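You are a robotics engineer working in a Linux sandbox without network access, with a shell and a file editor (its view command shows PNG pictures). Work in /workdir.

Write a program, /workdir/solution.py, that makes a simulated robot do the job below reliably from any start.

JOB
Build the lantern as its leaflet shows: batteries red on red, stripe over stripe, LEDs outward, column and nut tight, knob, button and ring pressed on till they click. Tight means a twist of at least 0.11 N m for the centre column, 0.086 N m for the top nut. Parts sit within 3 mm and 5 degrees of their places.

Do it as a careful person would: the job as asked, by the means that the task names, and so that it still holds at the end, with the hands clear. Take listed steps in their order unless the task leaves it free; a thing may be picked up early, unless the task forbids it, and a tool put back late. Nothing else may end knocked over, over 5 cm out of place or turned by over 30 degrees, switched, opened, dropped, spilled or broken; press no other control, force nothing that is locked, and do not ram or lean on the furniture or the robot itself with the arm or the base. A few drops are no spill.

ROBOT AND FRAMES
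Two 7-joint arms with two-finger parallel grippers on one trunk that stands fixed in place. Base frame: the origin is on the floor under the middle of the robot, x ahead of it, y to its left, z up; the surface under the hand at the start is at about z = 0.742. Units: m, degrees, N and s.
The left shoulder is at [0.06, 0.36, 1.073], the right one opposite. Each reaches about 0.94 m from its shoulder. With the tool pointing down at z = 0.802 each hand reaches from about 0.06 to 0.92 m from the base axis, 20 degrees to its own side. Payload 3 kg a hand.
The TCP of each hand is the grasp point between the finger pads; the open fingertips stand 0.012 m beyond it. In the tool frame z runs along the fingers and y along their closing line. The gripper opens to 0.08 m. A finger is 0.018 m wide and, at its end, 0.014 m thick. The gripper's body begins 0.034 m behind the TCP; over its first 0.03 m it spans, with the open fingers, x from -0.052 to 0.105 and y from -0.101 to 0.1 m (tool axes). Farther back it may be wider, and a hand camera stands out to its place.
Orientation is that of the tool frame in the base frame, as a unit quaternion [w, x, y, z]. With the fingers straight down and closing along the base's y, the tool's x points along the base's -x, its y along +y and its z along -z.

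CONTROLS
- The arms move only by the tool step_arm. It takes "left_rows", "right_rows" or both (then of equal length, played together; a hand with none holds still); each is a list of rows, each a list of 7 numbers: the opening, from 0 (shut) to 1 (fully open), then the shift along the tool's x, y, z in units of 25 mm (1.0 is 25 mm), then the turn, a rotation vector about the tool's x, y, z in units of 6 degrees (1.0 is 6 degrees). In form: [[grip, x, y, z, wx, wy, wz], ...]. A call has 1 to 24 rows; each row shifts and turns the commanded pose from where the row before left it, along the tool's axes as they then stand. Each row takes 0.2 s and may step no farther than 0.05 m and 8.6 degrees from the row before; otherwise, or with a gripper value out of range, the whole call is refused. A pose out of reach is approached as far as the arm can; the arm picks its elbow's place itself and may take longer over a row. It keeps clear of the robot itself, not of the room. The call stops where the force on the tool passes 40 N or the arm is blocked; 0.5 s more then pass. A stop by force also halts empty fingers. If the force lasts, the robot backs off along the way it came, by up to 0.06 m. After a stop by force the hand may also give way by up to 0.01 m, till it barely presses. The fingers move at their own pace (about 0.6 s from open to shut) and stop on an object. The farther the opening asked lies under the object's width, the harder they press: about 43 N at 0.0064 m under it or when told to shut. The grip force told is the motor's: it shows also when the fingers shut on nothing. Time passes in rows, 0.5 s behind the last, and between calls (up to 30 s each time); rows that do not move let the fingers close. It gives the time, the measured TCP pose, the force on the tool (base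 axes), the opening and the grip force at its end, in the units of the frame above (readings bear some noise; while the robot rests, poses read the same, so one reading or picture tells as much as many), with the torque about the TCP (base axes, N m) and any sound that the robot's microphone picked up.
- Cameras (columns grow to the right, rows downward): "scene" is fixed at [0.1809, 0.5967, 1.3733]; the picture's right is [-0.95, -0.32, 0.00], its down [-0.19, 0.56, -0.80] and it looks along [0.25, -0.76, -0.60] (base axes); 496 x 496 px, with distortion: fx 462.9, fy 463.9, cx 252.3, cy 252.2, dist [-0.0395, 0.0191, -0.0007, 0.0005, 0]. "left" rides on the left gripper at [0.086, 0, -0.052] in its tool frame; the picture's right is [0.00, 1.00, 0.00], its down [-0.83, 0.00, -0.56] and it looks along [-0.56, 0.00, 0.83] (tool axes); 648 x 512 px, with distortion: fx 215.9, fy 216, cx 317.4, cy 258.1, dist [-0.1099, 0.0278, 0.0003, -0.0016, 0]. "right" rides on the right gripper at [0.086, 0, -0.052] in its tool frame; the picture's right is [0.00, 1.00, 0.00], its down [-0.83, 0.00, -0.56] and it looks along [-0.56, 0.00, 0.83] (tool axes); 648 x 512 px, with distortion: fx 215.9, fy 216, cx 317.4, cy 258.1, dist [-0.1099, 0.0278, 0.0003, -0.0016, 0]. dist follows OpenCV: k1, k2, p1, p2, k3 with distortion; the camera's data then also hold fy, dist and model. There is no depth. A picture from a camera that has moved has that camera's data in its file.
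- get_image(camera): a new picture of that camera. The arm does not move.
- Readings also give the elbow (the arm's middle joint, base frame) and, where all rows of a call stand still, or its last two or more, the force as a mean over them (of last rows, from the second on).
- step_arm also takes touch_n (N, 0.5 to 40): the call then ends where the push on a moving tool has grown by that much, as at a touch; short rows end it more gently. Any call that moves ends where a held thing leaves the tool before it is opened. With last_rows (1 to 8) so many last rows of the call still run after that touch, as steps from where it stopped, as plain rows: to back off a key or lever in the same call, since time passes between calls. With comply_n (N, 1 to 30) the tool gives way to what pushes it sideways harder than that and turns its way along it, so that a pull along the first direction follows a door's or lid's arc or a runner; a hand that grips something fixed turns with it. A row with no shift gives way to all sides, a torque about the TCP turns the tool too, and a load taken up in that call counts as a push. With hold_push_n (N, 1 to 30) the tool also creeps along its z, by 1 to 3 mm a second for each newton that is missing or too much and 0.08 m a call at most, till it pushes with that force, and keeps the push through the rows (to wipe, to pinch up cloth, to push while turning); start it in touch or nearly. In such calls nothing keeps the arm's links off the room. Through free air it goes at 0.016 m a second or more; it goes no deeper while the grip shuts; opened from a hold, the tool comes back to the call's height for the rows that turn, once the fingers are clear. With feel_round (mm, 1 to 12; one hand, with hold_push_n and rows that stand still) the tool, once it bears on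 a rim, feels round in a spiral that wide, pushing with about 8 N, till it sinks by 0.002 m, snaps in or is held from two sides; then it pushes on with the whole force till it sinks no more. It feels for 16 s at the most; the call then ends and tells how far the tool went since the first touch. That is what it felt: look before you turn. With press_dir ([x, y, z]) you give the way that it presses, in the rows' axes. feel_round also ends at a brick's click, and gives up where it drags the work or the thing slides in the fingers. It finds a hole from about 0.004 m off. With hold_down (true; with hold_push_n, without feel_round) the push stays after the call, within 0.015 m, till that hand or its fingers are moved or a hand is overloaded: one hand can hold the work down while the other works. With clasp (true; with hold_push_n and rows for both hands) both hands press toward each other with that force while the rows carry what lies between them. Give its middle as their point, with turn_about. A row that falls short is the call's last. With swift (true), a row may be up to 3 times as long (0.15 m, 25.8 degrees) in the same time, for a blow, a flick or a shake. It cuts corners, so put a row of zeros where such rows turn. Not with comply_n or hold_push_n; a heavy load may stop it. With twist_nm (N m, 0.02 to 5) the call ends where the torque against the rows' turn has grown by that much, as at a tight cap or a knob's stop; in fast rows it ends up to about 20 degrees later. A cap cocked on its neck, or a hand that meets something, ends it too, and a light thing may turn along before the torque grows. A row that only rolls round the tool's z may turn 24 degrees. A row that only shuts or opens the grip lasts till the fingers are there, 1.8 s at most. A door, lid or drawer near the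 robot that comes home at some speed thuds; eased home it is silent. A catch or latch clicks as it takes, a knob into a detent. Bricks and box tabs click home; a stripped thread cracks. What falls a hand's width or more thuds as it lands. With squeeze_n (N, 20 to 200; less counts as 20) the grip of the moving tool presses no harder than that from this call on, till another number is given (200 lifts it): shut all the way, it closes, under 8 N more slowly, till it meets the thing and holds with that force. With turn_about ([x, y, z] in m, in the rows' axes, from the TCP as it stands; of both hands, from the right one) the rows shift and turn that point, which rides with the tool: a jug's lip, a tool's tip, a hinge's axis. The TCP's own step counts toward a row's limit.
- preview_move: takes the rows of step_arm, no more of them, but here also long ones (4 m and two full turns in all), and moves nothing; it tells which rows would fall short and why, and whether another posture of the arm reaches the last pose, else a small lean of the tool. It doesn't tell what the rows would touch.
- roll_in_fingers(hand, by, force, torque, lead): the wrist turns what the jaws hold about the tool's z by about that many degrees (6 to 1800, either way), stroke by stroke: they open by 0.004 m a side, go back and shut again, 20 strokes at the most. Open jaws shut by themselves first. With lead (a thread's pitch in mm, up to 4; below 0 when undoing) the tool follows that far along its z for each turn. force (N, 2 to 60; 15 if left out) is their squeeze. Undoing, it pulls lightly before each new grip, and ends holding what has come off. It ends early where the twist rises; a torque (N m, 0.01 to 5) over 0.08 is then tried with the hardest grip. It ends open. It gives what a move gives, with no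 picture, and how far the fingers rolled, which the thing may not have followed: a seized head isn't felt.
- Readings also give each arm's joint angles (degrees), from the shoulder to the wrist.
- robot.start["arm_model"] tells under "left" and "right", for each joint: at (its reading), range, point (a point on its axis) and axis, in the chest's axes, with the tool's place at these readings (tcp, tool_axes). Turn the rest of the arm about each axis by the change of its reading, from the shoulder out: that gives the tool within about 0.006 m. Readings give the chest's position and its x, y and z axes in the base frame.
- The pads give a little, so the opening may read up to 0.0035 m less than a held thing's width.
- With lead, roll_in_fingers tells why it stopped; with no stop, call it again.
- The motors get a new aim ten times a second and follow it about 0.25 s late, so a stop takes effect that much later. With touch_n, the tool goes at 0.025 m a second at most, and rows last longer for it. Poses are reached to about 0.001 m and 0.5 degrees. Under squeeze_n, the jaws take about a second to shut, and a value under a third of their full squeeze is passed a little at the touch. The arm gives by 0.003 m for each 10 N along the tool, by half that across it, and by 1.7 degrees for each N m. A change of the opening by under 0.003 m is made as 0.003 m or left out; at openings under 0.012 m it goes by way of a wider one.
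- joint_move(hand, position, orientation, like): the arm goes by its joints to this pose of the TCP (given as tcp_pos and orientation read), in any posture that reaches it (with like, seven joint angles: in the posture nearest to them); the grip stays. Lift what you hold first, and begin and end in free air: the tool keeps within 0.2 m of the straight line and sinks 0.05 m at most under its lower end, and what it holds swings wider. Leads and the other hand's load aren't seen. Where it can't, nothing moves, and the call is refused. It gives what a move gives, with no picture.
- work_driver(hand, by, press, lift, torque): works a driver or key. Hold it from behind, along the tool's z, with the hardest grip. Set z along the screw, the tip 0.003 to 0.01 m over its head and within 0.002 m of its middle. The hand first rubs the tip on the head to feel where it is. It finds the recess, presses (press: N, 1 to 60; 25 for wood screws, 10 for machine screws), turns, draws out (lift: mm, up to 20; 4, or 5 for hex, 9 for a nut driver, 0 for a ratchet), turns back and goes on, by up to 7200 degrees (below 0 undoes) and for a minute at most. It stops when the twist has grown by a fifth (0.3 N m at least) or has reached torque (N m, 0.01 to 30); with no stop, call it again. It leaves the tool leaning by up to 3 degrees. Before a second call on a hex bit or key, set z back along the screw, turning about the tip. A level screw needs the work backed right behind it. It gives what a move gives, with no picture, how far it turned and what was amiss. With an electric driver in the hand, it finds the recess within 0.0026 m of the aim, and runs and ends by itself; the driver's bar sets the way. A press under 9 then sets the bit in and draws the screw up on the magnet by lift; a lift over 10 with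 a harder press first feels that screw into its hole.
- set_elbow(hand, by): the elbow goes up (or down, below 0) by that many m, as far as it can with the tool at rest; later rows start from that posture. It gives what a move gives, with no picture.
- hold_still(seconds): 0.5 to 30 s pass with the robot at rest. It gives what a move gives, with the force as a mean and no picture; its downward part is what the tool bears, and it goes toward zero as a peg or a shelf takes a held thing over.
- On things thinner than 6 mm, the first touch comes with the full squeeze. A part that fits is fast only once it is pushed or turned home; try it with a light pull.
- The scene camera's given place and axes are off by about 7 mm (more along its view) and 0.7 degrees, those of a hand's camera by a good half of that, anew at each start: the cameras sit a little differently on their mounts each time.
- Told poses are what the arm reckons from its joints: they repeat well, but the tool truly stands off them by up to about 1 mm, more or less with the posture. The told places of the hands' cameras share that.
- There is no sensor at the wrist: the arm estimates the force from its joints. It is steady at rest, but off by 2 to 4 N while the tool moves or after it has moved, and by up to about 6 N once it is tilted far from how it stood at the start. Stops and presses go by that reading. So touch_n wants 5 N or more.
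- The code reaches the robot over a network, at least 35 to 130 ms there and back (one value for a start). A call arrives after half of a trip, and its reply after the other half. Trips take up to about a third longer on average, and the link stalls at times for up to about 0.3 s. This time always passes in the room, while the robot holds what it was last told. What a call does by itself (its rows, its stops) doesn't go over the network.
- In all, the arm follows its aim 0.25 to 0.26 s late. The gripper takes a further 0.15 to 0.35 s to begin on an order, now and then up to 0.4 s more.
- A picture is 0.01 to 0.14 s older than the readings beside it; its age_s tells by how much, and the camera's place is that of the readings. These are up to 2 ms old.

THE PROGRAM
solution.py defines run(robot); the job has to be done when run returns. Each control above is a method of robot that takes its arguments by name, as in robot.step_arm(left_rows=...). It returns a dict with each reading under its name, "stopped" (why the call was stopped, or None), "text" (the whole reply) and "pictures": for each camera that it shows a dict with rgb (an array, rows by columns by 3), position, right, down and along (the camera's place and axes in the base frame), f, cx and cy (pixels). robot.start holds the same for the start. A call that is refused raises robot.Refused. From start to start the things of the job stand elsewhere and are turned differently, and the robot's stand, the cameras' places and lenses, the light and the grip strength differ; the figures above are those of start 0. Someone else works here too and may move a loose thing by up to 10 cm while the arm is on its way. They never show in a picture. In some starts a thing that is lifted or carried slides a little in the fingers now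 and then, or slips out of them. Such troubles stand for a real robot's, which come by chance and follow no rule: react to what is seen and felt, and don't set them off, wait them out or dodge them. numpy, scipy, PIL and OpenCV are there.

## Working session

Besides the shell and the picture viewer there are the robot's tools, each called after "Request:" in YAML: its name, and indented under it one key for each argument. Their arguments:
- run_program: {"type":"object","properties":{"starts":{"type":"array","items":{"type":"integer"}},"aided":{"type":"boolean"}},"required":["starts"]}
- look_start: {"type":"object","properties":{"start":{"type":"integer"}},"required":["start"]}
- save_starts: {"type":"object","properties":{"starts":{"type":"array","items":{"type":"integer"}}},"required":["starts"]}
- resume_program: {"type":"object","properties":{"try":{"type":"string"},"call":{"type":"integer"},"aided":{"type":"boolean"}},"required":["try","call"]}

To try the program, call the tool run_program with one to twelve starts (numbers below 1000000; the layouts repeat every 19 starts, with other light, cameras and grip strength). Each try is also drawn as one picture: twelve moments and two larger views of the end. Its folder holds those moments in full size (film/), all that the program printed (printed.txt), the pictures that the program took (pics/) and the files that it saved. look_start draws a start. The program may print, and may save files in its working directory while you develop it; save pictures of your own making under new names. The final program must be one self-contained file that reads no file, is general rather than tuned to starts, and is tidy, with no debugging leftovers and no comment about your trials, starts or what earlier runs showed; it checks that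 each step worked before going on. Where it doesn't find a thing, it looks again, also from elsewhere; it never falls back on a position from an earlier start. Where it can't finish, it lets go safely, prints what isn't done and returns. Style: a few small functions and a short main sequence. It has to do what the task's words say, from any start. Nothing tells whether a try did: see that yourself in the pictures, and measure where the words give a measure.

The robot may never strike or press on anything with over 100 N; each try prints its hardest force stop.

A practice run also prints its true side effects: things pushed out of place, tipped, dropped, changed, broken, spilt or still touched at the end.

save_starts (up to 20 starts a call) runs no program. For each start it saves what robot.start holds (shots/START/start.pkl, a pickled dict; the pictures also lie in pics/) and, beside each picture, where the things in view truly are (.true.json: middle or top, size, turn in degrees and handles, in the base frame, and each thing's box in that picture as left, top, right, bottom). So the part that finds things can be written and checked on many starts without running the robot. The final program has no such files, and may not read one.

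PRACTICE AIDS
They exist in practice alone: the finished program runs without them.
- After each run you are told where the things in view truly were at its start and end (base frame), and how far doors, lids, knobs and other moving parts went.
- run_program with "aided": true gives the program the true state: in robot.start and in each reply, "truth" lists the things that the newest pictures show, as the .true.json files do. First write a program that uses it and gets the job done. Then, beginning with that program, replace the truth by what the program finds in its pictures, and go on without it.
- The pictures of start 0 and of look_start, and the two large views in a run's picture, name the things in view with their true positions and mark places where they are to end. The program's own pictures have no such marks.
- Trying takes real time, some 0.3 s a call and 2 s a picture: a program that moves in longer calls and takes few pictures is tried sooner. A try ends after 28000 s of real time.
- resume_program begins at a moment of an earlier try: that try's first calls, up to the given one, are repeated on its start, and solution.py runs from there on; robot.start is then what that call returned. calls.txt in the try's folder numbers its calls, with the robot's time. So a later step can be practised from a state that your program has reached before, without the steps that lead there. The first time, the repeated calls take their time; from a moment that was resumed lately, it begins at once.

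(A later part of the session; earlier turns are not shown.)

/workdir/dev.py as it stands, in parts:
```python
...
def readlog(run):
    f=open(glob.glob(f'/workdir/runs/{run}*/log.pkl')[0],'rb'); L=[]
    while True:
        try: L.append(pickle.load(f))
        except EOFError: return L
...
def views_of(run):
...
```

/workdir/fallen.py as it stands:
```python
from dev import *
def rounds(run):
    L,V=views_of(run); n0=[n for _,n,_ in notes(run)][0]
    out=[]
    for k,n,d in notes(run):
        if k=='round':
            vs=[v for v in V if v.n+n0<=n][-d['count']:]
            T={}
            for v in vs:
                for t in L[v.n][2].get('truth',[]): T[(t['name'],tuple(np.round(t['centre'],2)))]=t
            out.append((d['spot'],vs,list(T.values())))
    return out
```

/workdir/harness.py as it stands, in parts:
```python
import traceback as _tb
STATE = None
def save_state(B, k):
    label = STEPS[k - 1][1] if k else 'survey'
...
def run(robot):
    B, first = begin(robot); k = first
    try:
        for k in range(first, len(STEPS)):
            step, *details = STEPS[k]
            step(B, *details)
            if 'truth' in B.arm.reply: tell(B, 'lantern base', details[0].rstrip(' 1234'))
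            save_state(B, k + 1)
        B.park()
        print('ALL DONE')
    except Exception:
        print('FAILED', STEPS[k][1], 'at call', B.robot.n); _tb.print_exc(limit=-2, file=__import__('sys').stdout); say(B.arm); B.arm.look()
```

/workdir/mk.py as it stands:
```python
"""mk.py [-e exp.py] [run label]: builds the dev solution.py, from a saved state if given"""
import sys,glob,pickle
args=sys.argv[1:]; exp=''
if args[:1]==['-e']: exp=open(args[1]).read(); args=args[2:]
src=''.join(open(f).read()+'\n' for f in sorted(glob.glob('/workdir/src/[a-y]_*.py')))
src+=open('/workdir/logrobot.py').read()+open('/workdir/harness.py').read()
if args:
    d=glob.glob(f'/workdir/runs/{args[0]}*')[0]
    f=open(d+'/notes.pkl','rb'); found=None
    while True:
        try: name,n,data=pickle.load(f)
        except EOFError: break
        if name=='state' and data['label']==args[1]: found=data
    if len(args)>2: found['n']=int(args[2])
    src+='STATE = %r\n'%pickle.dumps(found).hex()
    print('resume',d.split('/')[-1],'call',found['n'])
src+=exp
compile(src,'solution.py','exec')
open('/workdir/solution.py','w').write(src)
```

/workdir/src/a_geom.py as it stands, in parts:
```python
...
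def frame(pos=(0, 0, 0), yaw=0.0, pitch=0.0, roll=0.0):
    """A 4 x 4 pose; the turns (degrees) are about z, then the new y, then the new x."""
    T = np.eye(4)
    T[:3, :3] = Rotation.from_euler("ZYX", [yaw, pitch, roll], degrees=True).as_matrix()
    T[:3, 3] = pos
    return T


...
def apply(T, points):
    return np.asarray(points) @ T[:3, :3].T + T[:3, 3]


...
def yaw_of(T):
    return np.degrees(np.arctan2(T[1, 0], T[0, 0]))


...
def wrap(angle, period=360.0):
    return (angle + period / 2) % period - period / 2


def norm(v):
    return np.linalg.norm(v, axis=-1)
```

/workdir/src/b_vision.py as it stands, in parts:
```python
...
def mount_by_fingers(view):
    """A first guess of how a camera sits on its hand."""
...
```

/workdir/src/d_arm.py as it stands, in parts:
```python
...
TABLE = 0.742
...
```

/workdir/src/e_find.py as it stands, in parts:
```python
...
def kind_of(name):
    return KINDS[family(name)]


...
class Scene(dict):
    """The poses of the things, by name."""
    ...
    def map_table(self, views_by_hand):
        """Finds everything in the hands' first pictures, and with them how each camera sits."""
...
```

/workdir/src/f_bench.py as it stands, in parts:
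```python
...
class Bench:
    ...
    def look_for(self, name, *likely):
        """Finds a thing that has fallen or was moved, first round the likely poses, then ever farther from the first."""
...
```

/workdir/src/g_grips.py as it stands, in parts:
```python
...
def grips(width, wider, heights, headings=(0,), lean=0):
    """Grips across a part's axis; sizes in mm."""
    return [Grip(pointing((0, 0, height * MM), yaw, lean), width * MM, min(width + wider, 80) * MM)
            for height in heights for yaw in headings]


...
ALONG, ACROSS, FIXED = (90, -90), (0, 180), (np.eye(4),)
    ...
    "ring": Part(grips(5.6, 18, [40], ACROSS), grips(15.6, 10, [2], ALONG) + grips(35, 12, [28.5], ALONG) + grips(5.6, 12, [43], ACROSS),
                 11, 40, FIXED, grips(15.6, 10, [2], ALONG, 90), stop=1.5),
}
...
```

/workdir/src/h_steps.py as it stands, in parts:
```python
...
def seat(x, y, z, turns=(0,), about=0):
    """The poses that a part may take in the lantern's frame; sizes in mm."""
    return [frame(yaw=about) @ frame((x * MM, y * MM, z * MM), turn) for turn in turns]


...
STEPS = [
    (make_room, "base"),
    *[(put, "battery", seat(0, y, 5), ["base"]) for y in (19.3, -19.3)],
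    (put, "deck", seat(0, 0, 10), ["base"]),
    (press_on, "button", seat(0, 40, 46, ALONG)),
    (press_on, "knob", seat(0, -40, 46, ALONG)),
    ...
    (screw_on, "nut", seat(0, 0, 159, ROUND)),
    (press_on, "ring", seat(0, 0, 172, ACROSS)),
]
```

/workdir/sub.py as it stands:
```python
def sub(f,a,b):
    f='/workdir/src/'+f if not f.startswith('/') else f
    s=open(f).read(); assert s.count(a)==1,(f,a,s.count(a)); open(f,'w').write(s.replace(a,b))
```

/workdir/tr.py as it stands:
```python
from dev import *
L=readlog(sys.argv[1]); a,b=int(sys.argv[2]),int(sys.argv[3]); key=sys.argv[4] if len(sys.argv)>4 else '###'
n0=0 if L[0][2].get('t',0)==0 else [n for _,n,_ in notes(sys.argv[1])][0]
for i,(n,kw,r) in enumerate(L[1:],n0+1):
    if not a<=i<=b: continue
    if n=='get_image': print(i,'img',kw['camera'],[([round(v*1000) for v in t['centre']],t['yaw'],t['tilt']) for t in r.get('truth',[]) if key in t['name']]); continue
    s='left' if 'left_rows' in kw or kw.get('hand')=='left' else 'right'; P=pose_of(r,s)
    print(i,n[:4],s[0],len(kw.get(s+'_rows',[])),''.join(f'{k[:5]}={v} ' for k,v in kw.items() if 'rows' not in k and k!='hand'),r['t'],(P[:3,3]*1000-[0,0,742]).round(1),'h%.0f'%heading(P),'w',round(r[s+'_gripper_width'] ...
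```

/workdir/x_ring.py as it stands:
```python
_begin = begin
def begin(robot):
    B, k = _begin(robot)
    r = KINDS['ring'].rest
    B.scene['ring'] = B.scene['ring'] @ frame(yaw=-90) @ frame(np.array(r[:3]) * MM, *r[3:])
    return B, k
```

View /workdir/runs/028_start45/film.png

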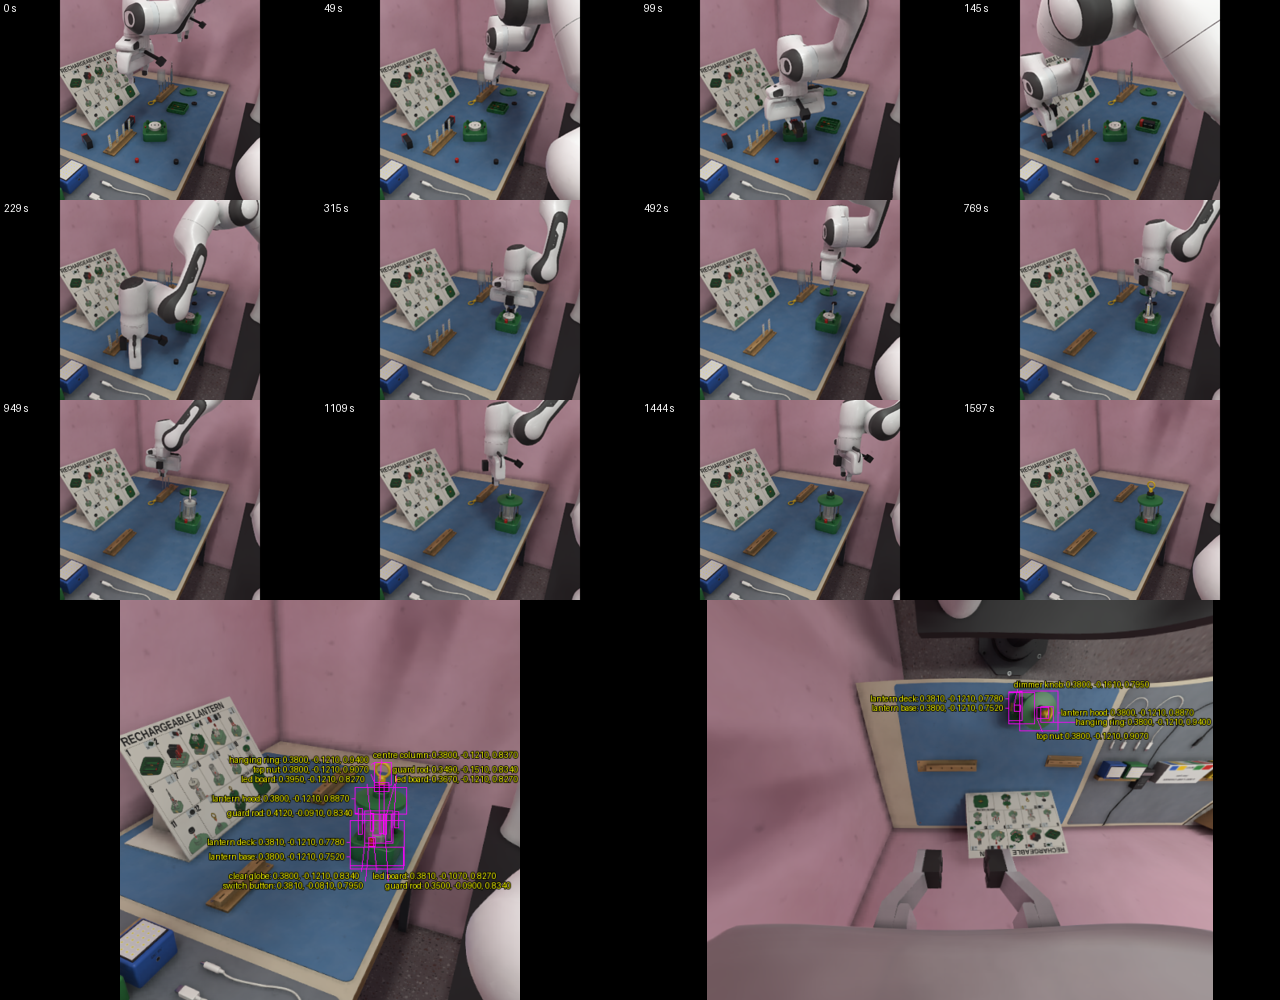

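```bash
cd /workdir && python3 tr.py 028_start45 641 715 ring
```

```text
641 step r 12  1447.6 [ 638.5 -244.1  161.9] h66 w 47.4 0.0 F [1.0, -0.3, -2.1]  
642 step r 5  1449.2 [ 639.5 -244.7   63.2] h66 w 47.4 0.0 F [1.6, 0.3, -2.0]  
643 img right []
644 step r 4  1450.9 [ 638.6 -246.2   37.8] h66 w 47.4 0.1 F [0.7, 0.0, -1.8]  
645 step r 9 touch=8  1453.3 [ 636.6 -248.9   17.4] h66 w 47.4 0.0 F [1.9, 0.0, -1.8]  
646 step r 3  1454.6 [ 637.4 -250.1   17.6] h66 w 47.4 0.0 F [2.2, 0.4, -1.9]  
647 step r 3  1455.8 [ 637.3 -249.6   17.8] h66 w 47.4 0.1 F [1.9, 1.0, -1.1]  
648 step r 3  1457.1 [ 637.1 -249.4   16.7] h66 w 47.4 0.0 F [1.8, 0.6, -1.4]  
649 step r 3  1458.5 [ 637.5 -249.6   17.8] h66 w 47.4 0.1 F [1.7, 0.4, -1.7]  
650 step r 9 touch=6.0  1460.8 [ 637.2 -249.4   13.4] h66 w 47.4 0.0 F [1.4, 0.7, -1.6] stopped in row 9 (right hand): the force on the tool changed by as much as  
651 step r 3  1462.1 [ 636.8 -249.9   13.5] h66 w 47.4 0.1 F [1.8, 0.8, -1.0]  
652 step r 1 squee=200  1463.9 [ 636.8 -249.9   13.5] h66 w 34.7 31.3 F [1.6, 0.8, -1.1]  
653 step r 8  1466.2 [ 636.4 -250.    63.8] h66 w 34.7 30.5 F [2.2, -0.8, -2.7]  
654 step r 13  1469.5 [ 623.6 -160.8   63.3] h0 w 34.7 30.9 F [1.5, -0.3, -1.5]  
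655 step r 3  1470.7 [ 623.2 -159.6   35.8] h-0 w 34.7 30.6 F [1.5, -0.4, -1.9]  
656 step r 24 touch=6.0  1471.8 [ 623.8 -158.7   32.5] h-0 w 24.7 0.1 F [0.8, 0.7, -1.0] stopped in row 4 (right hand): the held thing left the tool; the commanded  
657 step r 6  1473.7 [ 623.6 -158.7   62.8] h-0 w 38.8 0.1 F [1.3, 0.3, -1.9]  
658 step r 11  1476.5 [ 597.  -158.6  130. ] h-50 w 38.8 0.0 F [1.3, 0.3, -1.6]  
659 step r 3  1477.8 [ 597.1 -158.6  130.1] h-49 w 38.8 0.0 F [1.9, 0.9, -1.7]  
660 img right []
661 step r 18  1482.2 [ 597.3 -159.   129.8] h65 w 38.8 0.1 F [1.6, 0.0, -1.0]  
662 step r 3  1483.5 [ 597.1 -158.4  129.9] h66 w 38.8 0.0 F [1.9, 0.2, -1.1]  
663 img right []
664 step r 18  1487.9 [ 597.2 -158.2  130.2] h-180 w 38.8 0.2 F [1.7, -0.1, -1.8]  
665 step r 3  1489.1 [ 597.3 -158.3  130.2] h-179 w 38.8 0.0 F [1.7, 0.0, -1.8]  
666 img right []
667 step r 24  1502.6 [ 598.9 -148.9  129.6] h3 w 25.7 0.0 F [0.9, 1.0, -1.7]  
668 step r 7  1504.7 [ 599.4 -147.1  130.2] h-35 w 25.7 0.1 F [2.2, 0.7, -1.6]  
669 step r 4  1506.1 [ 599.3 -146.    61.6] h-35 w 25.7 0.0 F [1.1, 1.1, -1.7]  
670 step r 4  1507.5 [ 600.8 -146.2   37.1] h-35 w 25.7 0.0 F [2.3, 1.0, -1.3]  
671 step r 9 touch=8  1510.0 [ 600.4 -145.5   16.4] h-35 w 25.7 0.1 F [0.9, -0.3, -1.2]  
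672 step r 3  1511.2 [ 599.3 -145.9   16.1] h-35 w 25.7 0.0 F [1.6, 0.1, -2.2]  
673 step r 3  1512.4 [ 600.7 -146.5   16. ] h-35 w 25.7 0.0 F [1.6, -0.2, -1.7]  
674 step r 3  1513.7 [ 599.3 -146.    16. ] h-35 w 25.7 0.1 F [1.4, 0.2, -1.5]  
675 step r 3  1514.9 [ 600.2 -145.6   16. ] h-35 w 25.7 0.0 F [1.0, -0.1, -1.5]  
676 step r 9 touch=6.0  1517.4 [ 600.2 -146.5   12.3] h-35 w 25.7 0.0 F [1.7, 0.1, -2.1] stopped in row 9 (right hand): the force on the tool changed by as much as  
677 step r 3  1518.6 [ 600.1 -146.6   12.4] h-35 w 25.7 0.1 F [1.4, 0.7, -1.8]  
678 step r 1 squee=200  1519.8 [ 600.1 -146.6   12.4] h-35 w 15.0 31.4 F [1.6, 0.7, -2.2]  
679 step r 8  1522.1 [ 599.6 -146.    61.6] h-35 w 15.0 31.1 F [2.2, 0.2, -1.0]  
680 step r 24  1527.8 [ 600.9 -102.8  288.1] h78 w 15.0 31.1 F [-0.8, 1.0, -1.6]  
681 step r 4  1529.2 [600.9 -99.1 299.7] h90 w 15.0 30.5 F [-0.2, 0.9, -2.7]  
682 step r 3  1530.5 [599.5 -99.4 300.4] h90 w 15.0 31.0 F [-0.6, 0.3, -2.3]  
683 step l 24  1536.0 [567.9  76.7 437.9] h-149 w 24.0 0.0 F [-0.6, -1.0, 1.1]  
684 step l 7  1538.0 [598.6  15.9 407.9] h180 w 24.0 0.1 F [-1.4, -0.2, 1.1]  
685 step l 7  1540.0 [599.4 -52.5 342. ] h180 w 24.0 0.2 F [-1.0, -1.7, 2.2]  
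686 step l 10 touch=8  1542.7 [599.8 -69.6 323. ] h179 w 24.0 0.0 F [-0.9, -1.6, 2.5]  
687 step l 3  1543.9 [598.7 -70.1 324.1] h-180 w 24.0 0.1 F [-0.4, -0.9, 1.3]  
688 step l 3  1545.1 [599.9 -69.6 324.1] h180 w 24.0 0.1 F [0.4, -1.1, 1.1]  
689 step l 1 squee=200  1546.4 [599.9 -69.2 323.9] h180 w 5.3 30.7 F [0.2, 0.7, 1.3]  
690 step r 1  1547.6 [599.6 -99.4 300.5] h90 w 27.0 0.1 F [-0.8, 0.8, -1.5]  
691 step r 6  1549.5 [ 599.4 -121.2  321.7] h90 w 27.0 0.0 F [-1.4, 1.9, -2.7]  
692 step r 22  1554.5 [ 419.8 -368.9  638.8] h-0 w 27.0 0.1 F [1.9, 0.5, -2.1]  
693 step l 24  1560.0 [ 471.3 -114.4  324.8] h-34 w 5.3 30.7 F [-0.8, -0.9, -1.0]  
694 step l 7  1562.0 [ 444.1 -123.9  324.8] h-2 w 5.3 31.0 F [-0.8, 0.3, -0.6]  
695 step l 4  1563.5 [ 443.8 -124.4  252.2] h-2 w 5.3 30.6 F [-1.2, 0.2, 0.1]  
696 img left []
697 step l 5  1565.3 [ 379.4 -120.7  237.6] h-2 w 5.3 31.1 F [-1.6, -1.3, -1.0]  
698 step l 3  1566.6 [ 379.6 -120.6  233.5] h-2 w 5.3 31.3 F [-2.1, -0.9, -0.1]  
699 step l 24 touch=6.0  1571.0 [ 379.3 -120.7  216.2] h-2 w 5.3 30.9 F [-1.1, -0.5, 0.8] stopped in row 19 (left hand): the force on the tool changed by as much as  
700 step l 1  1572.3 [ 379.4 -120.7  216.2] h-2 w 17.2 0.1 F [-1.2, -0.5, 1.0]  
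701 step l 7  1574.3 [ 379.4 -120.2  265.7] h-2 w 17.2 0.0 F [-0.6, 0.1, -1.3]  
702 step l 3  1575.5 [ 379.4 -120.3  262.3] h-2 w 0.0 23.4 F [-0.6, -0.3, -0.7]  
703 step l 1  1576.4 [ 379.4 -120.3  262.3] h-2 w 0.0 23.3 F [-0.6, -0.2, -1.0]  
704 step l 5  1578.0 [ 379.1 -121.4  237.4] h-2 w 0.0 23.2 F [-1.3, -0.7, 0.9]  
705 step l 3  1579.3 [ 379.4 -119.9  237.8] h-2 w 0.0 23.3 F [-1.3, -0.1, 0.9]  
706 step l 3  1580.5 [ 379.9 -120.8  238.7] h-2 w 0.0 23.1 F [-1.9, -0.2, 0.1]  
707 step l 3  1581.7 [ 380.  -120.4  238.1] h-2 w 0.0 23.8 F [-1.5, -0.5, -1.2]  
708 step l 11 touch=6.0  1584.3 [ 379.8 -121.1  233.8] h-2 w 0.0 23.5 F [-1.0, -2.3, 0.0] stopped in row 9 (left hand): the force on the tool changed by as much as w 
709 step l 6 hold_=15  1586.1 [ 380.4 -121.1  232.3] h-2 w 0.0 23.1 F [-1.0, 1.1, 16.1]  snap
710 step l 10  1588.7 [ 379.2 -120.4  265.2] h-2 w 0.0 23.4 F [0.0, -0.1, 0.3]  
711 img scene []
712 step l 20  1593.5 [420.5 371.2 635.6] h-0 w 0.0 22.7 F [-1.1, -0.9, -1.3]  
713 set_ l 0 by=0.2  1595.3 [420.4 371.  635.7] h-0 w 0.0 23.2 F [-0.1, -1.2, -0.5]  
714 step l 3  1596.5 [420.8 370.  637.6] h0 w 0.0 23.4 F [-0.3, -0.2, -1.2]  
```

```bash
cd /workdir && python3 - <<'E'
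from dev import *
L=readlog('028_start45')
for n,kw,r in L:
    for t in r.get('truth',[]):
        if any(k in t['name'] for k in ('ring','nut','column')): print(n,r.get('t'),{k:v for k,v in t.items() if k not in('box','boxes')})
E
cat dev.py | head -60; cat offplan.py detect_test.py fall_test.py
```

```text
get_image None {'name': 'centre column', 'centre': [0.38, -0.121, 0.837], 'size': [0.018, 0.018, 0.176], 'yaw': -47.0, 'tilt': 0, 'foot_top_z': [0.749, 0.925]}
get_image None {'name': 'top nut', 'centre': [0.38, -0.121, 0.907], 'size': [0.03, 0.03, 0.012], 'yaw': 22.0, 'tilt': 0, 'foot_top_z': [0.901, 0.913]}
step_arm 1565.3 {'name': 'centre column', 'centre': [0.38, -0.121, 0.837], 'size': [0.018, 0.018, 0.176], 'yaw': -47.0, 'tilt': 0, 'foot_top_z': [0.749, 0.925]}
step_arm 1565.3 {'name': 'top nut', 'centre': [0.38, -0.121, 0.907], 'size': [0.03, 0.03, 0.012], 'yaw': 22.0, 'tilt': 0, 'foot_top_z': [0.901, 0.913]}
step_arm 1566.6 {'name': 'centre column', 'centre': [0.38, -0.121, 0.837], 'size': [0.018, 0.018, 0.176], 'yaw': -47.0, 'tilt': 0, 'foot_top_z': [0.749, 0.925]}
step_arm 1566.6 {'name': 'top nut', 'centre': [0.38, -0.121, 0.907], 'size': [0.03, 0.03, 0.012], 'yaw': 22.0, 'tilt': 0, 'foot_top_z': [0.901, 0.913]}
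step_arm 1571.0 {'name': 'centre column', 'centre': [0.38, -0.121, 0.837], 'size': [0.018, 0.018, 0.176], 'yaw': -47.0, 'tilt': 0, 'foot_top_z': [0.749, 0.925]}
step_arm 1571.0 {'name': 'top nut', 'centre': [0.38, -0.121, 0.907], 'size': [0.03, 0.03, 0.012], 'yaw': 22.0, 'tilt': 0, 'foot_top_z': [0.901, 0.913]}
step_arm 1572.3 {'name': 'centre column', 'centre': [0.38, -0.121, 0.837], 'size': [0.018, 0.018, 0.176], 'yaw': -47.0, 'tilt': 0, 'foot_top_z': [0.749, 0.925]}
step_arm 1572.3 {'name': 'top nut', 'centre': [0.38, -0.121, 0.907], 'size': [0.03, 0.03, 0.012], 'yaw': 22.0, 'tilt': 0, 'foot_top_z': [0.901, 0.913]}
step_arm 1574.3 {'name': 'centre column', 'centre': [0.38, -0.121, 0.837], 'size': [0.018, 0.018, 0.176], 'yaw': -47.0, 'tilt': 0, 'foot_top_z': [0.749, 0.925]}
step_arm 1574.3 {'name': 'top nut', 'centre': [0.38, -0.121, 0.907], 'size': [0.03, 0.03, 0.012], 'yaw': 22.0, 'tilt': 0, 'foot_top_z': [0.901, 0.913]}
step_arm 1575.5 {'name': 'centre column', 'centre': [0.38, -0.121, 0.837], 'size': [0.018, 0.018, 0.176], 'yaw': -47.0, 'tilt': 0, 'foot_top_z': [0.749, 0.925]}
step_arm 1575.5 {'name': 'top nut', 'centre': [0.38, -0.121, 0.907], 'size': [0.03, 0.03, 0.012], 'yaw': 22.0, 'tilt': 0, 'foot_top_z': [0.901, 0.913]}
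step_arm 1576.4 {'name': 'centre column', 'centre': [0.38, -0.121, 0.837], 'size': [0.018, 0.018, 0.176], 'yaw': -47.0, 'tilt': 0, 'foot_top_z': [0.749, 0.925]}
step_arm 1576.4 {'name': 'top nut', 'centre': [0.38, -0.121, 0.907], 'size': [0.03, 0.03, 0.012], 'yaw': 22.0, 'tilt': 0, 'foot_top_z': [0.901, 0.913]}
step_arm 1578.0 {'name': 'centre column', 'centre': [0.38, -0.121, 0.837], 'size': [0.018, 0.018, 0.176], 'yaw': -47.0, 'tilt': 0, 'foot_top_z': [0.749, 0.925]}
step_arm 1578.0 {'name': 'top nut', 'centre': [0.38, -0.121, 0.907], 'size': [0.03, 0.03, 0.012], 'yaw': 22.0, 'tilt': 0, 'foot_top_z': [0.901, 0.913]}
step_arm 1579.3 {'name': 'centre column', 'centre': [0.38, -0.121, 0.837], 'size': [0.018, 0.018, 0.176], 'yaw': -47.0, 'tilt': 0, 'foot_top_z': [0.749, 0.925]}
step_arm 1579.3 {'name': 'top nut', 'centre': [0.38, -0.121, 0.907], 'size': [0.03, 0.03, 0.012], 'yaw': 22.0, 'tilt': 0, 'foot_top_z': [0.901, 0.913]}
step_arm 1580.5 {'name': 'centre column', 'centre': [0.38, -0.121, 0.837], 'size': [0.018, 0.018, 0.176], 'yaw': -47.0, 'tilt': 0, 'foot_top_z': [0.749, 0.925]}
step_arm 1580.5 {'name': 'top nut', 'centre': [0.38, -0.121, 0.907], 'size': [0.03, 0.03, 0.012], 'yaw': 22.0, 'tilt': 0, 'foot_top_z': [0.901, 0.913]}
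step_arm 1581.7 {'name': 'centre column', 'centre': [0.38, -0.121, 0.837], 'size': [0.018, 0.018, 0.176], 'yaw': -47.0, 'tilt': 0, 'foot_top_z': [0.749, 0.925]}
step_arm 1581.7 {'name': 'top nut', 'centre': [0.38, -0.121, 0.907], 'size': [0.03, 0.03, 0.012], 'yaw': 22.0, 'tilt': 0, 'foot_top_z': [0.901, 0.913]}
step_arm 1584.3 {'name': 'centre column', 'centre': [0.38, -0.121, 0.837], 'size': [0.018, 0.018, 0.176], 'yaw': -47.0, 'tilt': 0, 'foot_top_z': [0.749, 0.925]}
step_arm 1584.3 {'name': 'top nut', 'centre': [0.38, -0.121, 0.907], 'size': [0.03, 0.03, 0.012], 'yaw': 22.0, 'tilt': 0, 'foot_top_z': [0.901, 0.913]}
step_arm 1586.1 {'name': 'centre column', 'centre': [0.38, -0.121, 0.837], 'size': [0.018, 0.018, 0.176], 'yaw': -47.0, 'tilt': 0, 'foot_top_z': [0.749, 0.925]}
step_arm 1586.1 {'name': 'top nut', 'centre': [0.38, -0.121, 0.907], 'size': [0.03, 0.03, 0.012], 'yaw': 22.0, 'tilt': 0, 'foot_top_z': [0.901, 0.913]}
step_arm 1588.7 {'name': 'centre column', 'centre': [0.38, -0.121, 0.837], 'size': [0.018, 0.018, 0.176], 'yaw': -47.0, 'tilt': 0, 'foot_top_z': [0.749, 0.925]}
step_arm 1588.7 {'name': 'top nut', 'centre': [0.38, -0.121, 0.907], 'size': [0.03, 0.03, 0.012], 'yaw': 22.0, 'tilt': 0, 'foot_top_z': [0.901, 0.913]}
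get_image None {'name': 'centre column', 'centre': [0.38, -0.121, 0.837], 'size': [0.018, 0.018, 0.176], 'yaw': -47.0, 'tilt': 0, 'foot_top_z': [0.749, 0.925]}
get_image None {'name': 'top nut', 'centre': [0.38, -0.121, 0.907], 'size': [0.03, 0.03, 0.012], 'yaw': 22.0, 'tilt': 0, 'foot_top_z': [0.901, 0.913]}
step_arm 1593.5 {'name': 'centre column', 'centre': [0.38, -0.121, 0.837], 'size': [0.018, 0.018, 0.176], 'yaw': -47.0, 'tilt': 0, 'foot_top_z': [0.749, 0.925]}
step_arm 1593.5 {'name': 'top nut', 'centre': [0.38, -0.121, 0.907], 'size': [0.03, 0.03, 0.012], 'yaw': 22.0, 'tilt': 0, 'foot_top_z': [0.901, 0.913]}
set_elbow 1595.3 {'name': 'centre column', 'centre': [0.38, -0.121, 0.837], 'size': [0.018, 0.018, 0.176], 'yaw': -47.0, 'tilt': 0, 'foot_top_z': [0.749, 0.925]}
set_elbow 1595.3 {'name': 'top nut', 'centre': [0.38, -0.121, 0.907], 'size': [0.03, 0.03, 0.012], 'yaw': 22.0, 'tilt': 0, 'foot_top_z': [0.901, 0.913]}
step_arm 1596.5 {'name': 'centre column', 'centre': [0.38, -0.121, 0.837], 'size': [0.018, 0.018, 0.176], 'yaw': -47.0, 'tilt': 0, 'foot_top_z': [0.749, 0.925]}
step_arm 1596.5 {'name': 'top nut', 'centre': [0.38, -0.121, 0.907], 'size': [0.03, 0.03, 0.012], 'yaw': 22.0, 'tilt': 0, 'foot_top_z': [0.901, 0.913]}
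import glob, json, pickle, sys
from PIL import Image
for _f in sorted(glob.glob('/workdir/src/[a-y]_*.py')):
    exec(compile(open(_f).read(), _f, 'exec'))
from mont import mont, pics
from cam import load
np.set_printoptions(precision=2,suppress=True,linewidth=170)
def draw(view, pieces, to_cam, half=110, s=4, centre=None):
    allp=np.vstack([p for p,_ in pieces])
    uv=view.pixels(apply(to_cam,allp)); c=(uv.min(0)+uv.max(0))/2 if centre is None else np.array(centre)
    M=np.array([[s,0,s*(half-c[0])],[0,s,s*(half-c[1])]],float)
    im=cv2.warpAffine(np.ascontiguousarray(view.image[...,:3]),M,(int(2*half*s),int(2*half*s)),flags=cv2.INTER_CUBIC)
    im=np.clip((np.clip(im,0,255)/230.)**0.7*255,0,255).astype('uint8')
    for corners,col in pieces:
        p,uv,n=outline(view,corners,to_cam)
        for a in uv@M[:,:2].T+M[:,2]:
            if np.all(abs(a)<5000): cv2.circle(im,tuple(int(round(v)) for v in a),1 if s>2.5 else 0,(255,0,255),-1)
    return im
def readlog(run):
    f=open(glob.glob(f'/workdir/runs/{run}*/log.pkl')[0],'rb'); L=[]
    while True:
        try: L.append(pickle.load(f))
        except EOFError: return L
def pose_of(rep,side):
    w,x,y,z=rep[side+'_orientation']; T=frame(rep[side+'_tcp_pos']); T[:3,:3]=Rotation.from_quat([x,y,z,w]).as_matrix(); return T
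def views_of(run):
    L=readlog(run); out=[]; I=[i for i,l in enumerate(L) if l[0]=='get_image']
    M={}
    for f,n in zip(pics(run)[-len(I):],I):
        _,side=f.split('/')[-1][:-4].split('_')
        if side=='scene': continue
        k=n-1
        while side+'_tcp_pos' not in L[k][2]: k-=1
        v=View(load(f),pose_of(L[k][2],side),L[k][2][side+'_gripper_width'],CAMERA); v.side=side; v.n=n; v.file=f
        out.append(v)
    for name,n,d in notes(run):
        if name=='mounts':
            for v in out: v.mount=d[v.side]
    return L,out
def vec(T): return np.r_[T[:3,3]*1000,Rotation.from_matrix(T[:3,:3]).as_rotvec(degrees=True)]
def notes(run):
    out=[]
    for g in glob.glob(f'/workdir/runs/{run}*/notes.pkl')[:1]:
        f=open(g,'rb')
        while True:
            try: out.append(pickle.load(f))
            except EOFError: break
    return out
def log(*a): print(*a)
from dev import *
import dev
START=readlog('011')[0][2]
class R: start=START
def one(f):
    S0,M=pickle.load(open(f,'rb')); s=int(f.split('start')[1][:-4])%19
    out=['%2d '%s]
    dev.log=lambda *a: out.append(' [shift %s %s %.2f]'%(a[1],a[2][:2].round(),a[3])) if a[0]=='shift' else None
    B=Bench(R); B.scene.update(S0); t0=time.time()
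    if 'knob' not in B.scene: B.scene['knob']=frame((0.73,-0.3,TABLE))
    def take(B,name,way): B.arm=way.arm; B.load=Load(name,inv(way.grip),0); out.append('|%s %s%.2f'%(name[:3],way.arm.side[0],way.worth))
    def let_go(B,pose): B.scene[B.load.name]=pose; B.load=None
    dev.take=take; dev.let_go=let_go; dev.lower=lambda *a:None; B.travel=lambda g:None; B.check_load=lambda:None
    for a in B.arms: a.probe=lambda *a:None
    if 'move' in sys.argv: dev.shift(B,'base')
    make_room(B,'base')
    try:
      for st in STEPS[1:]:
        name,places=st[1:3]; snug=st[3] if len(st)>3 else ('deck',) if st[0] is press_on else ()
        put(B,name,places,snug)
    except Trouble as e: out.append(str(e))
    print(''.join(o for o in out if not (o[0]=='|' and float(o[-4:])>0.8)),'%.0fs'%(time.time()-t0),flush=True)
from multiprocessing import Pool
cv2.setNumThreads(1)
with Pool(2) as P: P.map(one,sorted(glob.glob('tmp/det_*.pkl')),1)
from dev import *
import dev
RUNS=sorted(d.split('/')[-1] for g in (sys.argv[1:] or ['009_','010_']) for d in glob.glob(f'runs/{g}*'))
NAMES={'base':'lantern base','deck':'lantern deck','hood':'lantern hood','battery':'battery','retainer':'board retainer','globe':'clear globe','knob':'dimmer knob','rod':'guard rod','board':'led board'}
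def one(r):
    L,V=views_of(r); V=V[:6]; t0=time.time(); tr=L[0][2]['truth']; sc={}
    dev.log=lambda *a:sc.__setitem__(a[1],'%.2f/%.2f'%(a[2],(a[3]+[0])[0]))
    for W in (V[:3],V[3:]):
        m=mount_by_fingers(W[0])
        for v in W: v.mount=m
    S=Scene(); S.map_table([V[:3],V[3:]])
    line=r[9:]+' %.0fs'%(time.time()-t0)
    for n in list(sc)+['rod 2','board 2']:
        k=n.rstrip(' 1234'); line+='|%s %s'%(k[:3],sc.get(n,''))
        if n not in S: line+=' MISSING'; continue
        p=S[n]
        if k in NAMES:
            t=min([t for t in tr if t['name']==NAMES[k]],key=lambda t:norm(p[:2,3]-t['centre'][:2]))
            line+=' e%.0f'%(norm(p[:2,3]-t['centre'][:2])*1000)
            if k in ('base','deck','battery') and abs(wrap(yaw_of(p)-t['yaw']))>1.5: line+=' y%.0f'%wrap(yaw_of(p)-t['yaw'])
    print(line,flush=True)
    pickle.dump((dict(S),[v.mount for v in V]),open(f'tmp/det_{r}.pkl','wb'))
from multiprocessing import Pool
cv2.setNumThreads(1)
with Pool(2) as P: P.map(one,RUNS,1)
from fallen import *
import time
CASES={'025':[('board 3',0),('rod 3',1),('column',2),('globe',3),('button',4),('ring',5),('battery 1',6),('retainer',5),('nut',1),('knob',4),('board 1',0)],
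 '026':[('rod 3',0),('column',1),('board 1',2),('board 3',2),('battery 1',3),('globe',4),('button',5),('knob',0),('retainer',0)],
 '027':[('board 1',0),('board 3',1),('rod 3',2),('retainer',2),('column',4),('ring',4),('button',4),('battery 1',2)]}
ims=[]; only=sys.argv[1:]
for run,cases in CASES.items():
    R=rounds(run); src={'025':'024_start39','026':'024_start42','027':'024_start44'}[run]
    states=[d for k,n,d in notes(src) if k=='state']; first=Scene(states[0]['scene']); scene=Scene(states[-1]['scene'])
    for name,k in cases:
        if only and name.split()[0] not in only: continue
        spot,vs,T=R[k]; t0=time.time()
        sc=Scene({n:p for n,p in scene.items() if n!=name and p[2,3]>0.7})
        twins=[n for n in sc if n.split()[0]!=name.split()[0]]
        pose,score=search_fallen(kind_of(name),vs,sc.covers(*twins),footing(sc.solids(),*spot),sc.solids(),[first[name]] if rack_of(name) else [])
        mid=middle_of(kind_of(name).looks); c=apply(pose,mid)
        F=sorted(search_fallen.fits,key=lambda e:-e[0])
        alt=[(round(s),round(norm(apply(p,mid)-c)*1000),round(np.degrees(np.arccos(np.clip(p[:3,2]@pose[:3,2],-1,1))))) for s,p in F if norm(apply(p,mid)-c)>0.004 or p[:3,2]@pose[:3,2]<0.97][:3]
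        print(run,name,'%.2f'%score,round(F[0][0]),((c-[0,0,TABLE])*1000).round(1),'tilt %.0f'%tilt_of(pose),'low %.1f'%((apply(pose,corners_of(kind_of(name).looks))[:,2].min()-TABLE)*1000),alt,'%.0fs'%(time.time()-t0),flush=True)
        v=vs[1]; half=max(25,np.ptp(v.project(apply(pose,corners_of(kind_of(name).looks))),axis=0).max()*0.65)
        P=[p for p in kind_of(name).looks+list(kind_of(name).marks) if not faces_away(p[0],inv(v.camera)@pose)]
        im=draw(v,P,inv(v.camera)@pose,half,100/half); im=cv2.resize(im,(200,200)); cv2.putText(im,run+name,(2,12),0,0.4,(255,255,0),1); ims.append(im)
mont(ims,'tmp/m.png',7,gamma=1)
```

```bash
cd /workdir && python3 - <<'E'
from sub import sub
sub('h_steps.py','seat(0, 0, 172, ACROSS)','seat(0, 0, 174.5, ACROSS)')
sub('g_grips.py','11, 40, FIXED, grips(15.6, 10, [2], ALONG, 90), stop=1.5)','9, 40, FIXED, grips(15.6, 10, [2], ALONG, 90), stop=1.5)')
E
cat > detect_test.py <<'E'
from dev import *
import dev
RUNS=sorted(d.split('/')[-1] for g in (sys.argv[1:] or ['009_','010_']) for d in glob.glob(f'runs/{g}*'))
NAMES={'base':'lantern base','deck':'lantern deck','hood':'lantern hood','battery':'battery','retainer':'board retainer','globe':'clear globe','knob':'dimmer knob','rod':'guard rod','board':'led board','button':'switch button','nut':'top nut','ring':'hanging ring'}
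def one(r):
    L,V=views_of(r); V=V[:6]; t0=time.time(); tr=L[0][2].get('truth',[]); sc={}
    dev.log=lambda *a:sc.__setitem__(a[1],'%.2f'%a[2])
    for W in (V[:3],V[3:]):
        m=mount_by_fingers(W[0])
        for v in W: v.mount=m
    S=Scene(); S.map_table([V[:3],V[3:]])
    line=r[9:]+' %.0fs'%(time.time()-t0)
    for n in list(sc)[2:]:
        k=n.rstrip(' 1234'); line+='|%s %s'%(k[:3],sc.get(n,''))
        if n not in S: line+=' MISSING'; continue
        p=S[n]; c=apply(p,kind_of(n).middle)
        T=[t for t in tr if t['name']==NAMES.get(k)]
        if T:
            t=min(T,key=lambda t:norm(c[:2]-t['centre'][:2])); e=norm(c[:2]-t['centre'][:2])*1000
            if e>2: line+=' e%.0f'%e
            if k in ('base','deck','battery') and abs(wrap(yaw_of(p)-t['yaw']))>1.5: line+=' y%.0f'%wrap(yaw_of(p)-t['yaw'])
    print(line,flush=True)
    pickle.dump((dict(S),[v.mount for v in V]),open(f'tmp/det_{r}.pkl','wb'))
from multiprocessing import Pool
cv2.setNumThreads(1)
with Pool(2) as P: P.map(one,RUNS,1)
E
ls runs | tr '\n' ' '; rm -f tmp/det_*.pkl; time python3 detect_test.py
```

```text
002_start1 003_start0 004_start0 005_start0 006_start0 007_start0 008_start13 008_start7 009_start19 009_start20 010_start21 010_start22 010_start23 010_start24 010_start25 010_start26 010_start27 010_start28 010_start30 010_start35 011_start17 012_start17 013_start17 014_start17 015_start17 016_start17 017_start17 018_start17 019_start17 020_start17 021_start17 022_start38 022_start40 022_start41 022_start45 023_start38 023_start40 023_start41 023_start45 023_start47 024_start39 024_start42 024_start44 024_start48 025_start39 026_start42 027_start44 028_start45 19 14s|dec 0.63|hoo 0.62|bas 0.63|rod 0.93|boa 0.93|bat 0.74|bat 0.69|ret 0.91|rin 0.79|nut 0.86|but 0.81|kno 0.91|glo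 0.45
20 14s|dec 0.73 e3|hoo 0.76|bas 0.83 e2|rod 0.80|boa 0.87|bat 0.73|bat 0.57|ret 0.79|rin 0.84|nut 0.89|but 0.74|kno 0.94|glo 0.69
22 14s|dec 0.87|hoo 0.71|bas 0.87|rod 0.87|boa 0.86|bat 0.68|bat 0.68|ret 0.82|rin 0.82|nut 0.84|but 0.75|kno 0.88|glo 0.82
21 14s|dec 0.64|hoo 0.87|bas 0.90|rod 0.87|boa 0.87|bat 0.75|bat 0.68|ret 0.83|rin 0.83|nut 0.87|but 0.84|kno 0.93|glo 0.62
23 14s|dec 0.77|hoo 0.81|bas 0.86|rod 0.91|boa 0.93|bat 0.72|bat 0.64|ret 0.87|rin 0.83|nut 0.92|but 0.82|kno 0.85|glo 0.57
24 14s|dec 0.80|hoo 0.95|bas 0.87|rod 0.87|boa 0.89|bat 0.72|bat 0.67|ret 0.85|rin 0.83|nut 0.90|but 0.86|kno 0.91|glo 0.86
25 14s|dec 0.91|hoo 0.63|bas 0.92|rod 0.88|boa 0.86|bat 0.71|bat 0.62|ret 0.88|rin 0.82|nut 0.84|but 0.94|kno 0.88|glo 0.84
26 14s|dec 0.90|hoo 0.97|bas 0.86|rod 0.94|boa 0.92|bat 0.77 e2|bat 0.65 e3|ret 0.62|rin 0.80|nut 0.90|but 0.84|kno 0.94|glo 0.47
27 14s|dec 0.78|hoo 0.49|bas 0.52|rod 0.91|boa 0.85|bat 0.71|bat 0.65|ret 0.81|rin 0.44 MISSING|nut 0.85|but 0.89|kno 0.85|glo 0.67
28 14s|dec 0.76|hoo 0.92|bas 0.61|rod 0.87|boa 0.88|bat 0.75|bat 0.72|ret 0.96|rin 0.82|nut 0.88|but 0.89|kno 0.27 MISSING|glo 0.69
35 13s|dec 0.87|hoo 0.89|bas 0.85|rod 0.88|boa 0.90|bat 0.79|bat 0.58|ret 0.90|rin 0.83|nut 0.87|but 0.88|kno 0.90|glo 0.25
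30 13s|dec 0.56|hoo 0.93|bas 0.51|rod 0.87|boa 0.87|bat 0.74|bat 0.72|ret 0.75|rin 0.81|nut 0.29 MISSING|but 0.76|kno 0.86|glo 0.78
real	1m26.851s
user	2m50.053s
sys	0m1.500s
```

```bash
cd /workdir && tail -12 runs/023_start38/dev.txt | cut -c1-220; cat runs/023_start38/printed.txt | tail -5 | cut -c1-200; python3 tr.py 023_start38 200 215 board | cut -c1-250; cat x_drop.py x_look.py
```

```text
lower board 2 [0. 0.] True high -0.2 [-0.12 -0.32] [-1.2 -0.4  2.5] [44.9 45.5  2.5 82.7 -2.5 51.8 69.9]
   truth [('ern base', [551, -153], 22.0, 0, 0), ('ed board', [536, -159], -68.0, 0, 50), ('ed board', [556, -167], 22.0, 0, 50), ('ed board', [589, 84], -90.0, 2, 6), ('ed board', [589, 42], -90.0, 2, 6), ('retainer', [
== state board 2 call 195 t 345 cpu 17
plan board 3 1.34
swing 0.078 [ 25.9 -33.7 -17.5 112.2  -9.5 100.1   9.6] [ 419.5   368.8  1320.4     0.    180.     -0.36]
  now 0.038 [ 12.1 -32.   -8.8 112.4  -4.5  99.3   3.9] [ 419.7   368.4  1320.3     0.18 -180.      0.36] None
swing 0.051 [ 17.   34.2  28.4  90.4 -18.1  60.1  50.3] [ 588.2    84.7   962.5     0.18 -180.      0.18]
  now 0.035 [ 23.7  32.5  20.   90.7 -12.5  59.1  47.2] [ 588.     84.9   962.4     0.18 -180.      0.18] None
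see board 3 [ 1.69 -0.74  0.27] 0.86
gripped board 3 right 1.6 [ 590.3    83.5   811.8  -127.56  126.84    0.18] [ 14.8  49.5  29.9  91.1 -30.8  47.7 -33.2]
load board 3 [-0.01  0.  ] [-0.03  0.48] 0.17
#209 pos [571.7 -82.4 213.8] F [-1.3 -0.4  0.5] T [0.21, -0.33, 0.07] w 0.0 26.7 ['heard: thud', 'stopped in row 18 (right hand): the held thing left the tool; the commanded pose is now the measured one']
    self.move(*stops)
    ~~~~~~~~~^^^^^^^^
  File "solution.py", line 775, in move
    raise Trouble("the arm was stopped on its way")
<run_path>.Trouble: the arm was stopped on its way
200 set_ r 0 by=0.2  358.2 [588.   84.9 220.4] h0 w 20.0 0.0 F [-0.5, 0.3, 0.0]  
201 step r 5  359.8 [589.7  84.8 119.7] h0 w 20.0 0.1 F [-1.5, 0.3, 0.1]  
202 img right [([536, -159, 827], -68.0, 0), ([556, -167, 827], 22.0, 0), ([589, 84, 783], -90.0, 2), ([589, 42, 783], -90.0, 2), ([349, -345, 749], 29.0, 0)]
203 step r 15  363.6 [590.9  82.7  94.6] h90 w 20.0 0.1 F [-1.1, -0.8, -2.0]  
204 step r 9 touch=8  366.0 [591.6  84.2  74.4] h90 w 20.0 0.1 F [-1.6, -0.6, -0.2]  
205 step r 3  367.2 [590.6  83.4  69.7] h90 w 20.0 0.1 F [-0.9, 0.0, -0.8]  
206 step r 1 squee=200  368.4 [590.3  83.5  69.8] h90 w 1.6 34.1 F [-1.3, 0.2, -0.3]  
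207 img right [([536, -159, 827], -68.0, 0), ([556, -167, 827], 22.0, 0), ([590, 84, 783], -90.0, 0), ([589, 42, 783], -90.0, 2), ([349, -345, 749], 29.0, 0)]
208 step r 8  370.7 [590.7  83.1 119.3] h90 w 1.6 34.5 F [-1.6, 0.5, -1.1]  
209 step r 24  374.9 [571.7 -82.4 213.8] h-23 w 0.0 26.7 F [-1.3, -0.4, 0.5] stopped in row 18 (right hand): the held thing left the tool; the commanded thud
210 img right [([536, -159, 827], -68.0, 0), ([556, -167, 827], 22.0, 0), ([543, -81, 743], 121.0, 90), ([589, 42, 783], -90.0, 2), ([349, -345, 749], 29.0, 0)]
def run(robot):
    B, first = begin(robot)
    rng = np.random.default_rng(int(abs(B.scene['base'][0, 3]) * 1e4))
    TR = {'board': 'led board', 'rod': 'guard rod'}
    for name in ['board 1', 'board 3', 'rod 1', 'rod 3', 'column', 'battery 1', 'button', 'knob', 'nut', 'retainer', 'globe', 'ring']:
        try:
            st = next(s for s in STEPS if s[1] == name)
            targets = [raised(B.scene['base'] @ p, 0.05) for p in st[2]]
            way = plan(B, name, targets, snug=('base',))
            if way.worth < 0.1: log('skip', name); continue
            take(B, name, way); arm = B.arm
            goal = raised(B.scene['base'] @ st[2][way.target] @ inv(B.load.pose), part_of(name).over * MM)
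            if name in ('board 1', 'rod 1'):
                arm.grip(arm.width + 0.004); arm.follow([arm.pose] * 3)
            else:
                up = raised(arm.pose, max(0, goal[2, 3] - arm.pose[2, 3], 0.05))
                up = raised(up, max(0, 0.88 - up[2, 3]))
                B.move(up)
                end = moved(up, (goal - up)[:3, 3] * [1, 1, 0] * rng.uniform(0.3, 0.6))
                poses = between(up, end, 0.02)[:20]; rows = [arm.row(a, b) for a, b in zip([arm.pose] + poses, poses)]
                for r in rows[-3:]: r[0] = min(1, (arm.width + 0.004) / 0.08)
                arm.opening = rows[-1][0] * 0.08
                arm.read(B.robot.step_arm(**{arm.side + '_rows': rows})); arm.follow([arm.pose] * 3)
            at = arm.pose[:3, 3].copy(); foot = (arm.pose @ B.load.pose)[2, 3] - TABLE
            B.load = None; old = B.scene.pop(name)
            B.travel(pointing((at[0], at[1], LOOKOUT), arm.chain.bearing(arm.pose), -15))
            rep = B.robot.get_image(camera=arm.side)
            log('drop', name, 'at', (at[:2] * 1000).round(), 'foot %.0f' % (foot * 1000), [(t['name'][-5:], (np.array(t['centre']) * 1000 - [*at[:2] * 1000, 742]).round(), t['yaw'], t['tilt']) for t in rep['truth'] if name.split()[0] in t['name'] and ('retainer' in t['name']) == (name == 'retainer') and (t['tilt'] > 3 or name[:3] not in ('boa', 'rod'))])
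            B.scene[name] = raised(old, -0.3)
        except Exception as e:
            log('failed', name, repr(e)); B.load = None; B.arm.grip(0.08); B.arm.move(raised(B.arm.pose, 0.05))
    for arm in B.arms:
        B.use(arm)
        for x, y, yaw in SURVEY[arm.side]:
            B.travel(pointing((x, y, LOOKOUT), yaw, -15)); arm.look()
    B.park(); save_state(B, 0)
def run(robot):
    B, first = begin(robot)
    key = round(B.scene['base'][0, 3] * 100)
    spots = {66: [(0.69, 0.14), (0.67, -0.09), (0.6, -0.08), (0.53, -0.08), (0.54, -0.04), (0.6, -0.14), (0.59, 0.0)],
             61: [(0.59, -0.21), (0.62, -0.3), (0.59, 0.08), (0.54, 0.12), (0.5, -0.15), (0.48, -0.06)],
             57: [(0.54, 0.36), (0.57, 0.19), (0.56, -0.03), (0.55, -0.1), (0.5, 0.17), (0.6, -0.12)]}[key]
    for a in B.arms:
        if a.pose[2, 3] < 1.3: B.arm = a
    for x, y in spots:
        try:
            V = B.look_round(x, y); log(x, y, [vec(v.tool)[:3] for v in V])
            robot_ = B.robot; robot_.note('round', dict(spot=(x, y), n=robot_.n, count=len(V)))
        except Trouble as e: log(x, y, e)
```

```bash
cd /workdir && python3 - <<'E'
from sub import sub
sub('/workdir/harness.py','STATE = None\n','STATE = None; COUNT = 99\n')
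sub('/workdir/harness.py','range(first, len(STEPS))','range(first, min(len(STEPS), first + COUNT))')
E
cat x_ring.py > x_b.py; cat >> x_b.py <<'E'
COUNT = 1
_begin2 = begin
def begin(robot):
    B, k = _begin2(robot)
    B.arm.opening = 0.01
    B.look_for('board 3', frame((0.5717, -0.0824, TABLE + 0.006)))
    return B, k
E
python3 mk.py -e x_b.py 023_start38 "board 2" 210
```

```text
resume 023_start38 call 210
```

Request:
resume_program:
  try: "023_start38"
  call: 210
  aided: true

```text
start 38: the program ran to its end; ended at 451 s after 38 calls; force stops 0; side effects: none; picture: runs/029_start38/film.png
truly, at the start (base frame, m): lantern base middle [0.55, -0.152, 0.752], turned 22.0 degrees; battery middle [0.348, -0.056, 0.759], turned -165.0 degrees; battery middle [0.427, -0.167, 0.759], turned -133.0 degrees; lantern deck middle [0.337, 0.119, 0.768], turned 37.0 degrees; led board middle [0.591, 0.168, 0.783], turned -90.0 degrees; led board middle [0.589, 0.126, 0.783], turned -90.0 degrees; led board middle [0.589, 0.084, 0.783], turned -90.0 degrees; led board middle [0.589, 0.042, 0.783], turned -90.0 degrees; guard rod middle [0.615, -0.31, 0.794], turned -90.0 degrees; guard rod middle [0.615, -0.352, 0.794], turned -90.0 degrees; guard rod middle [0.615, -0.394, 0.794], turned -90.0 degrees; guard rod middle [0.615, -0.436, 0.794], turned -90.0 degrees; board retainer middle [0.349, -0.345, 0.749], turned 29.0 degrees; clear globe middle [0.532, -0.536, 0.788], turned 29.0 degrees; lantern hood middle [0.501, -0.361, 0.756], turned -159.0 degrees; dimmer knob middle [0.49, 0.056, 0.749], turned -153.0 degrees
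truly, at the end (base frame, m): lantern base middle [0.551, -0.153, 0.752], turned 22.0 degrees; battery middle [0.558, -0.171, 0.764], turned 21.0 degrees; battery middle [0.543, -0.135, 0.764], turned 22.0 degrees; lantern deck middle [0.55, -0.153, 0.778], turned 22.0 degrees; led board middle [0.536, -0.159, 0.827], turned -68.0 degrees; led board middle [0.556, -0.167, 0.827], turned 22.0 degrees; led board middle [0.543, -0.081, 0.743], turned 121.0 degrees; led board middle [0.564, -0.148, 0.827], turned 112.0 degrees; guard rod middle [0.615, -0.31, 0.794], turned -90.0 degrees; guard rod middle [0.615, -0.352, 0.794], turned -90.0 degrees; guard rod middle [0.615, -0.394, 0.794], turned -90.0 degrees; guard rod middle [0.615, -0.436, 0.794], turned -90.0 degrees; board retainer middle [0.349, -0.345, 0.749], turned 29.0 degrees; clear globe middle [0.532, -0.536, 0.788], turned 29.0 degrees; lantern hood middle [0.501, -0.361, 0.756], turned -159.0 degrees; dimmer knob middle [0.565, -0.19, 0.795], turned 155.0 degrees
ALL DONE
```

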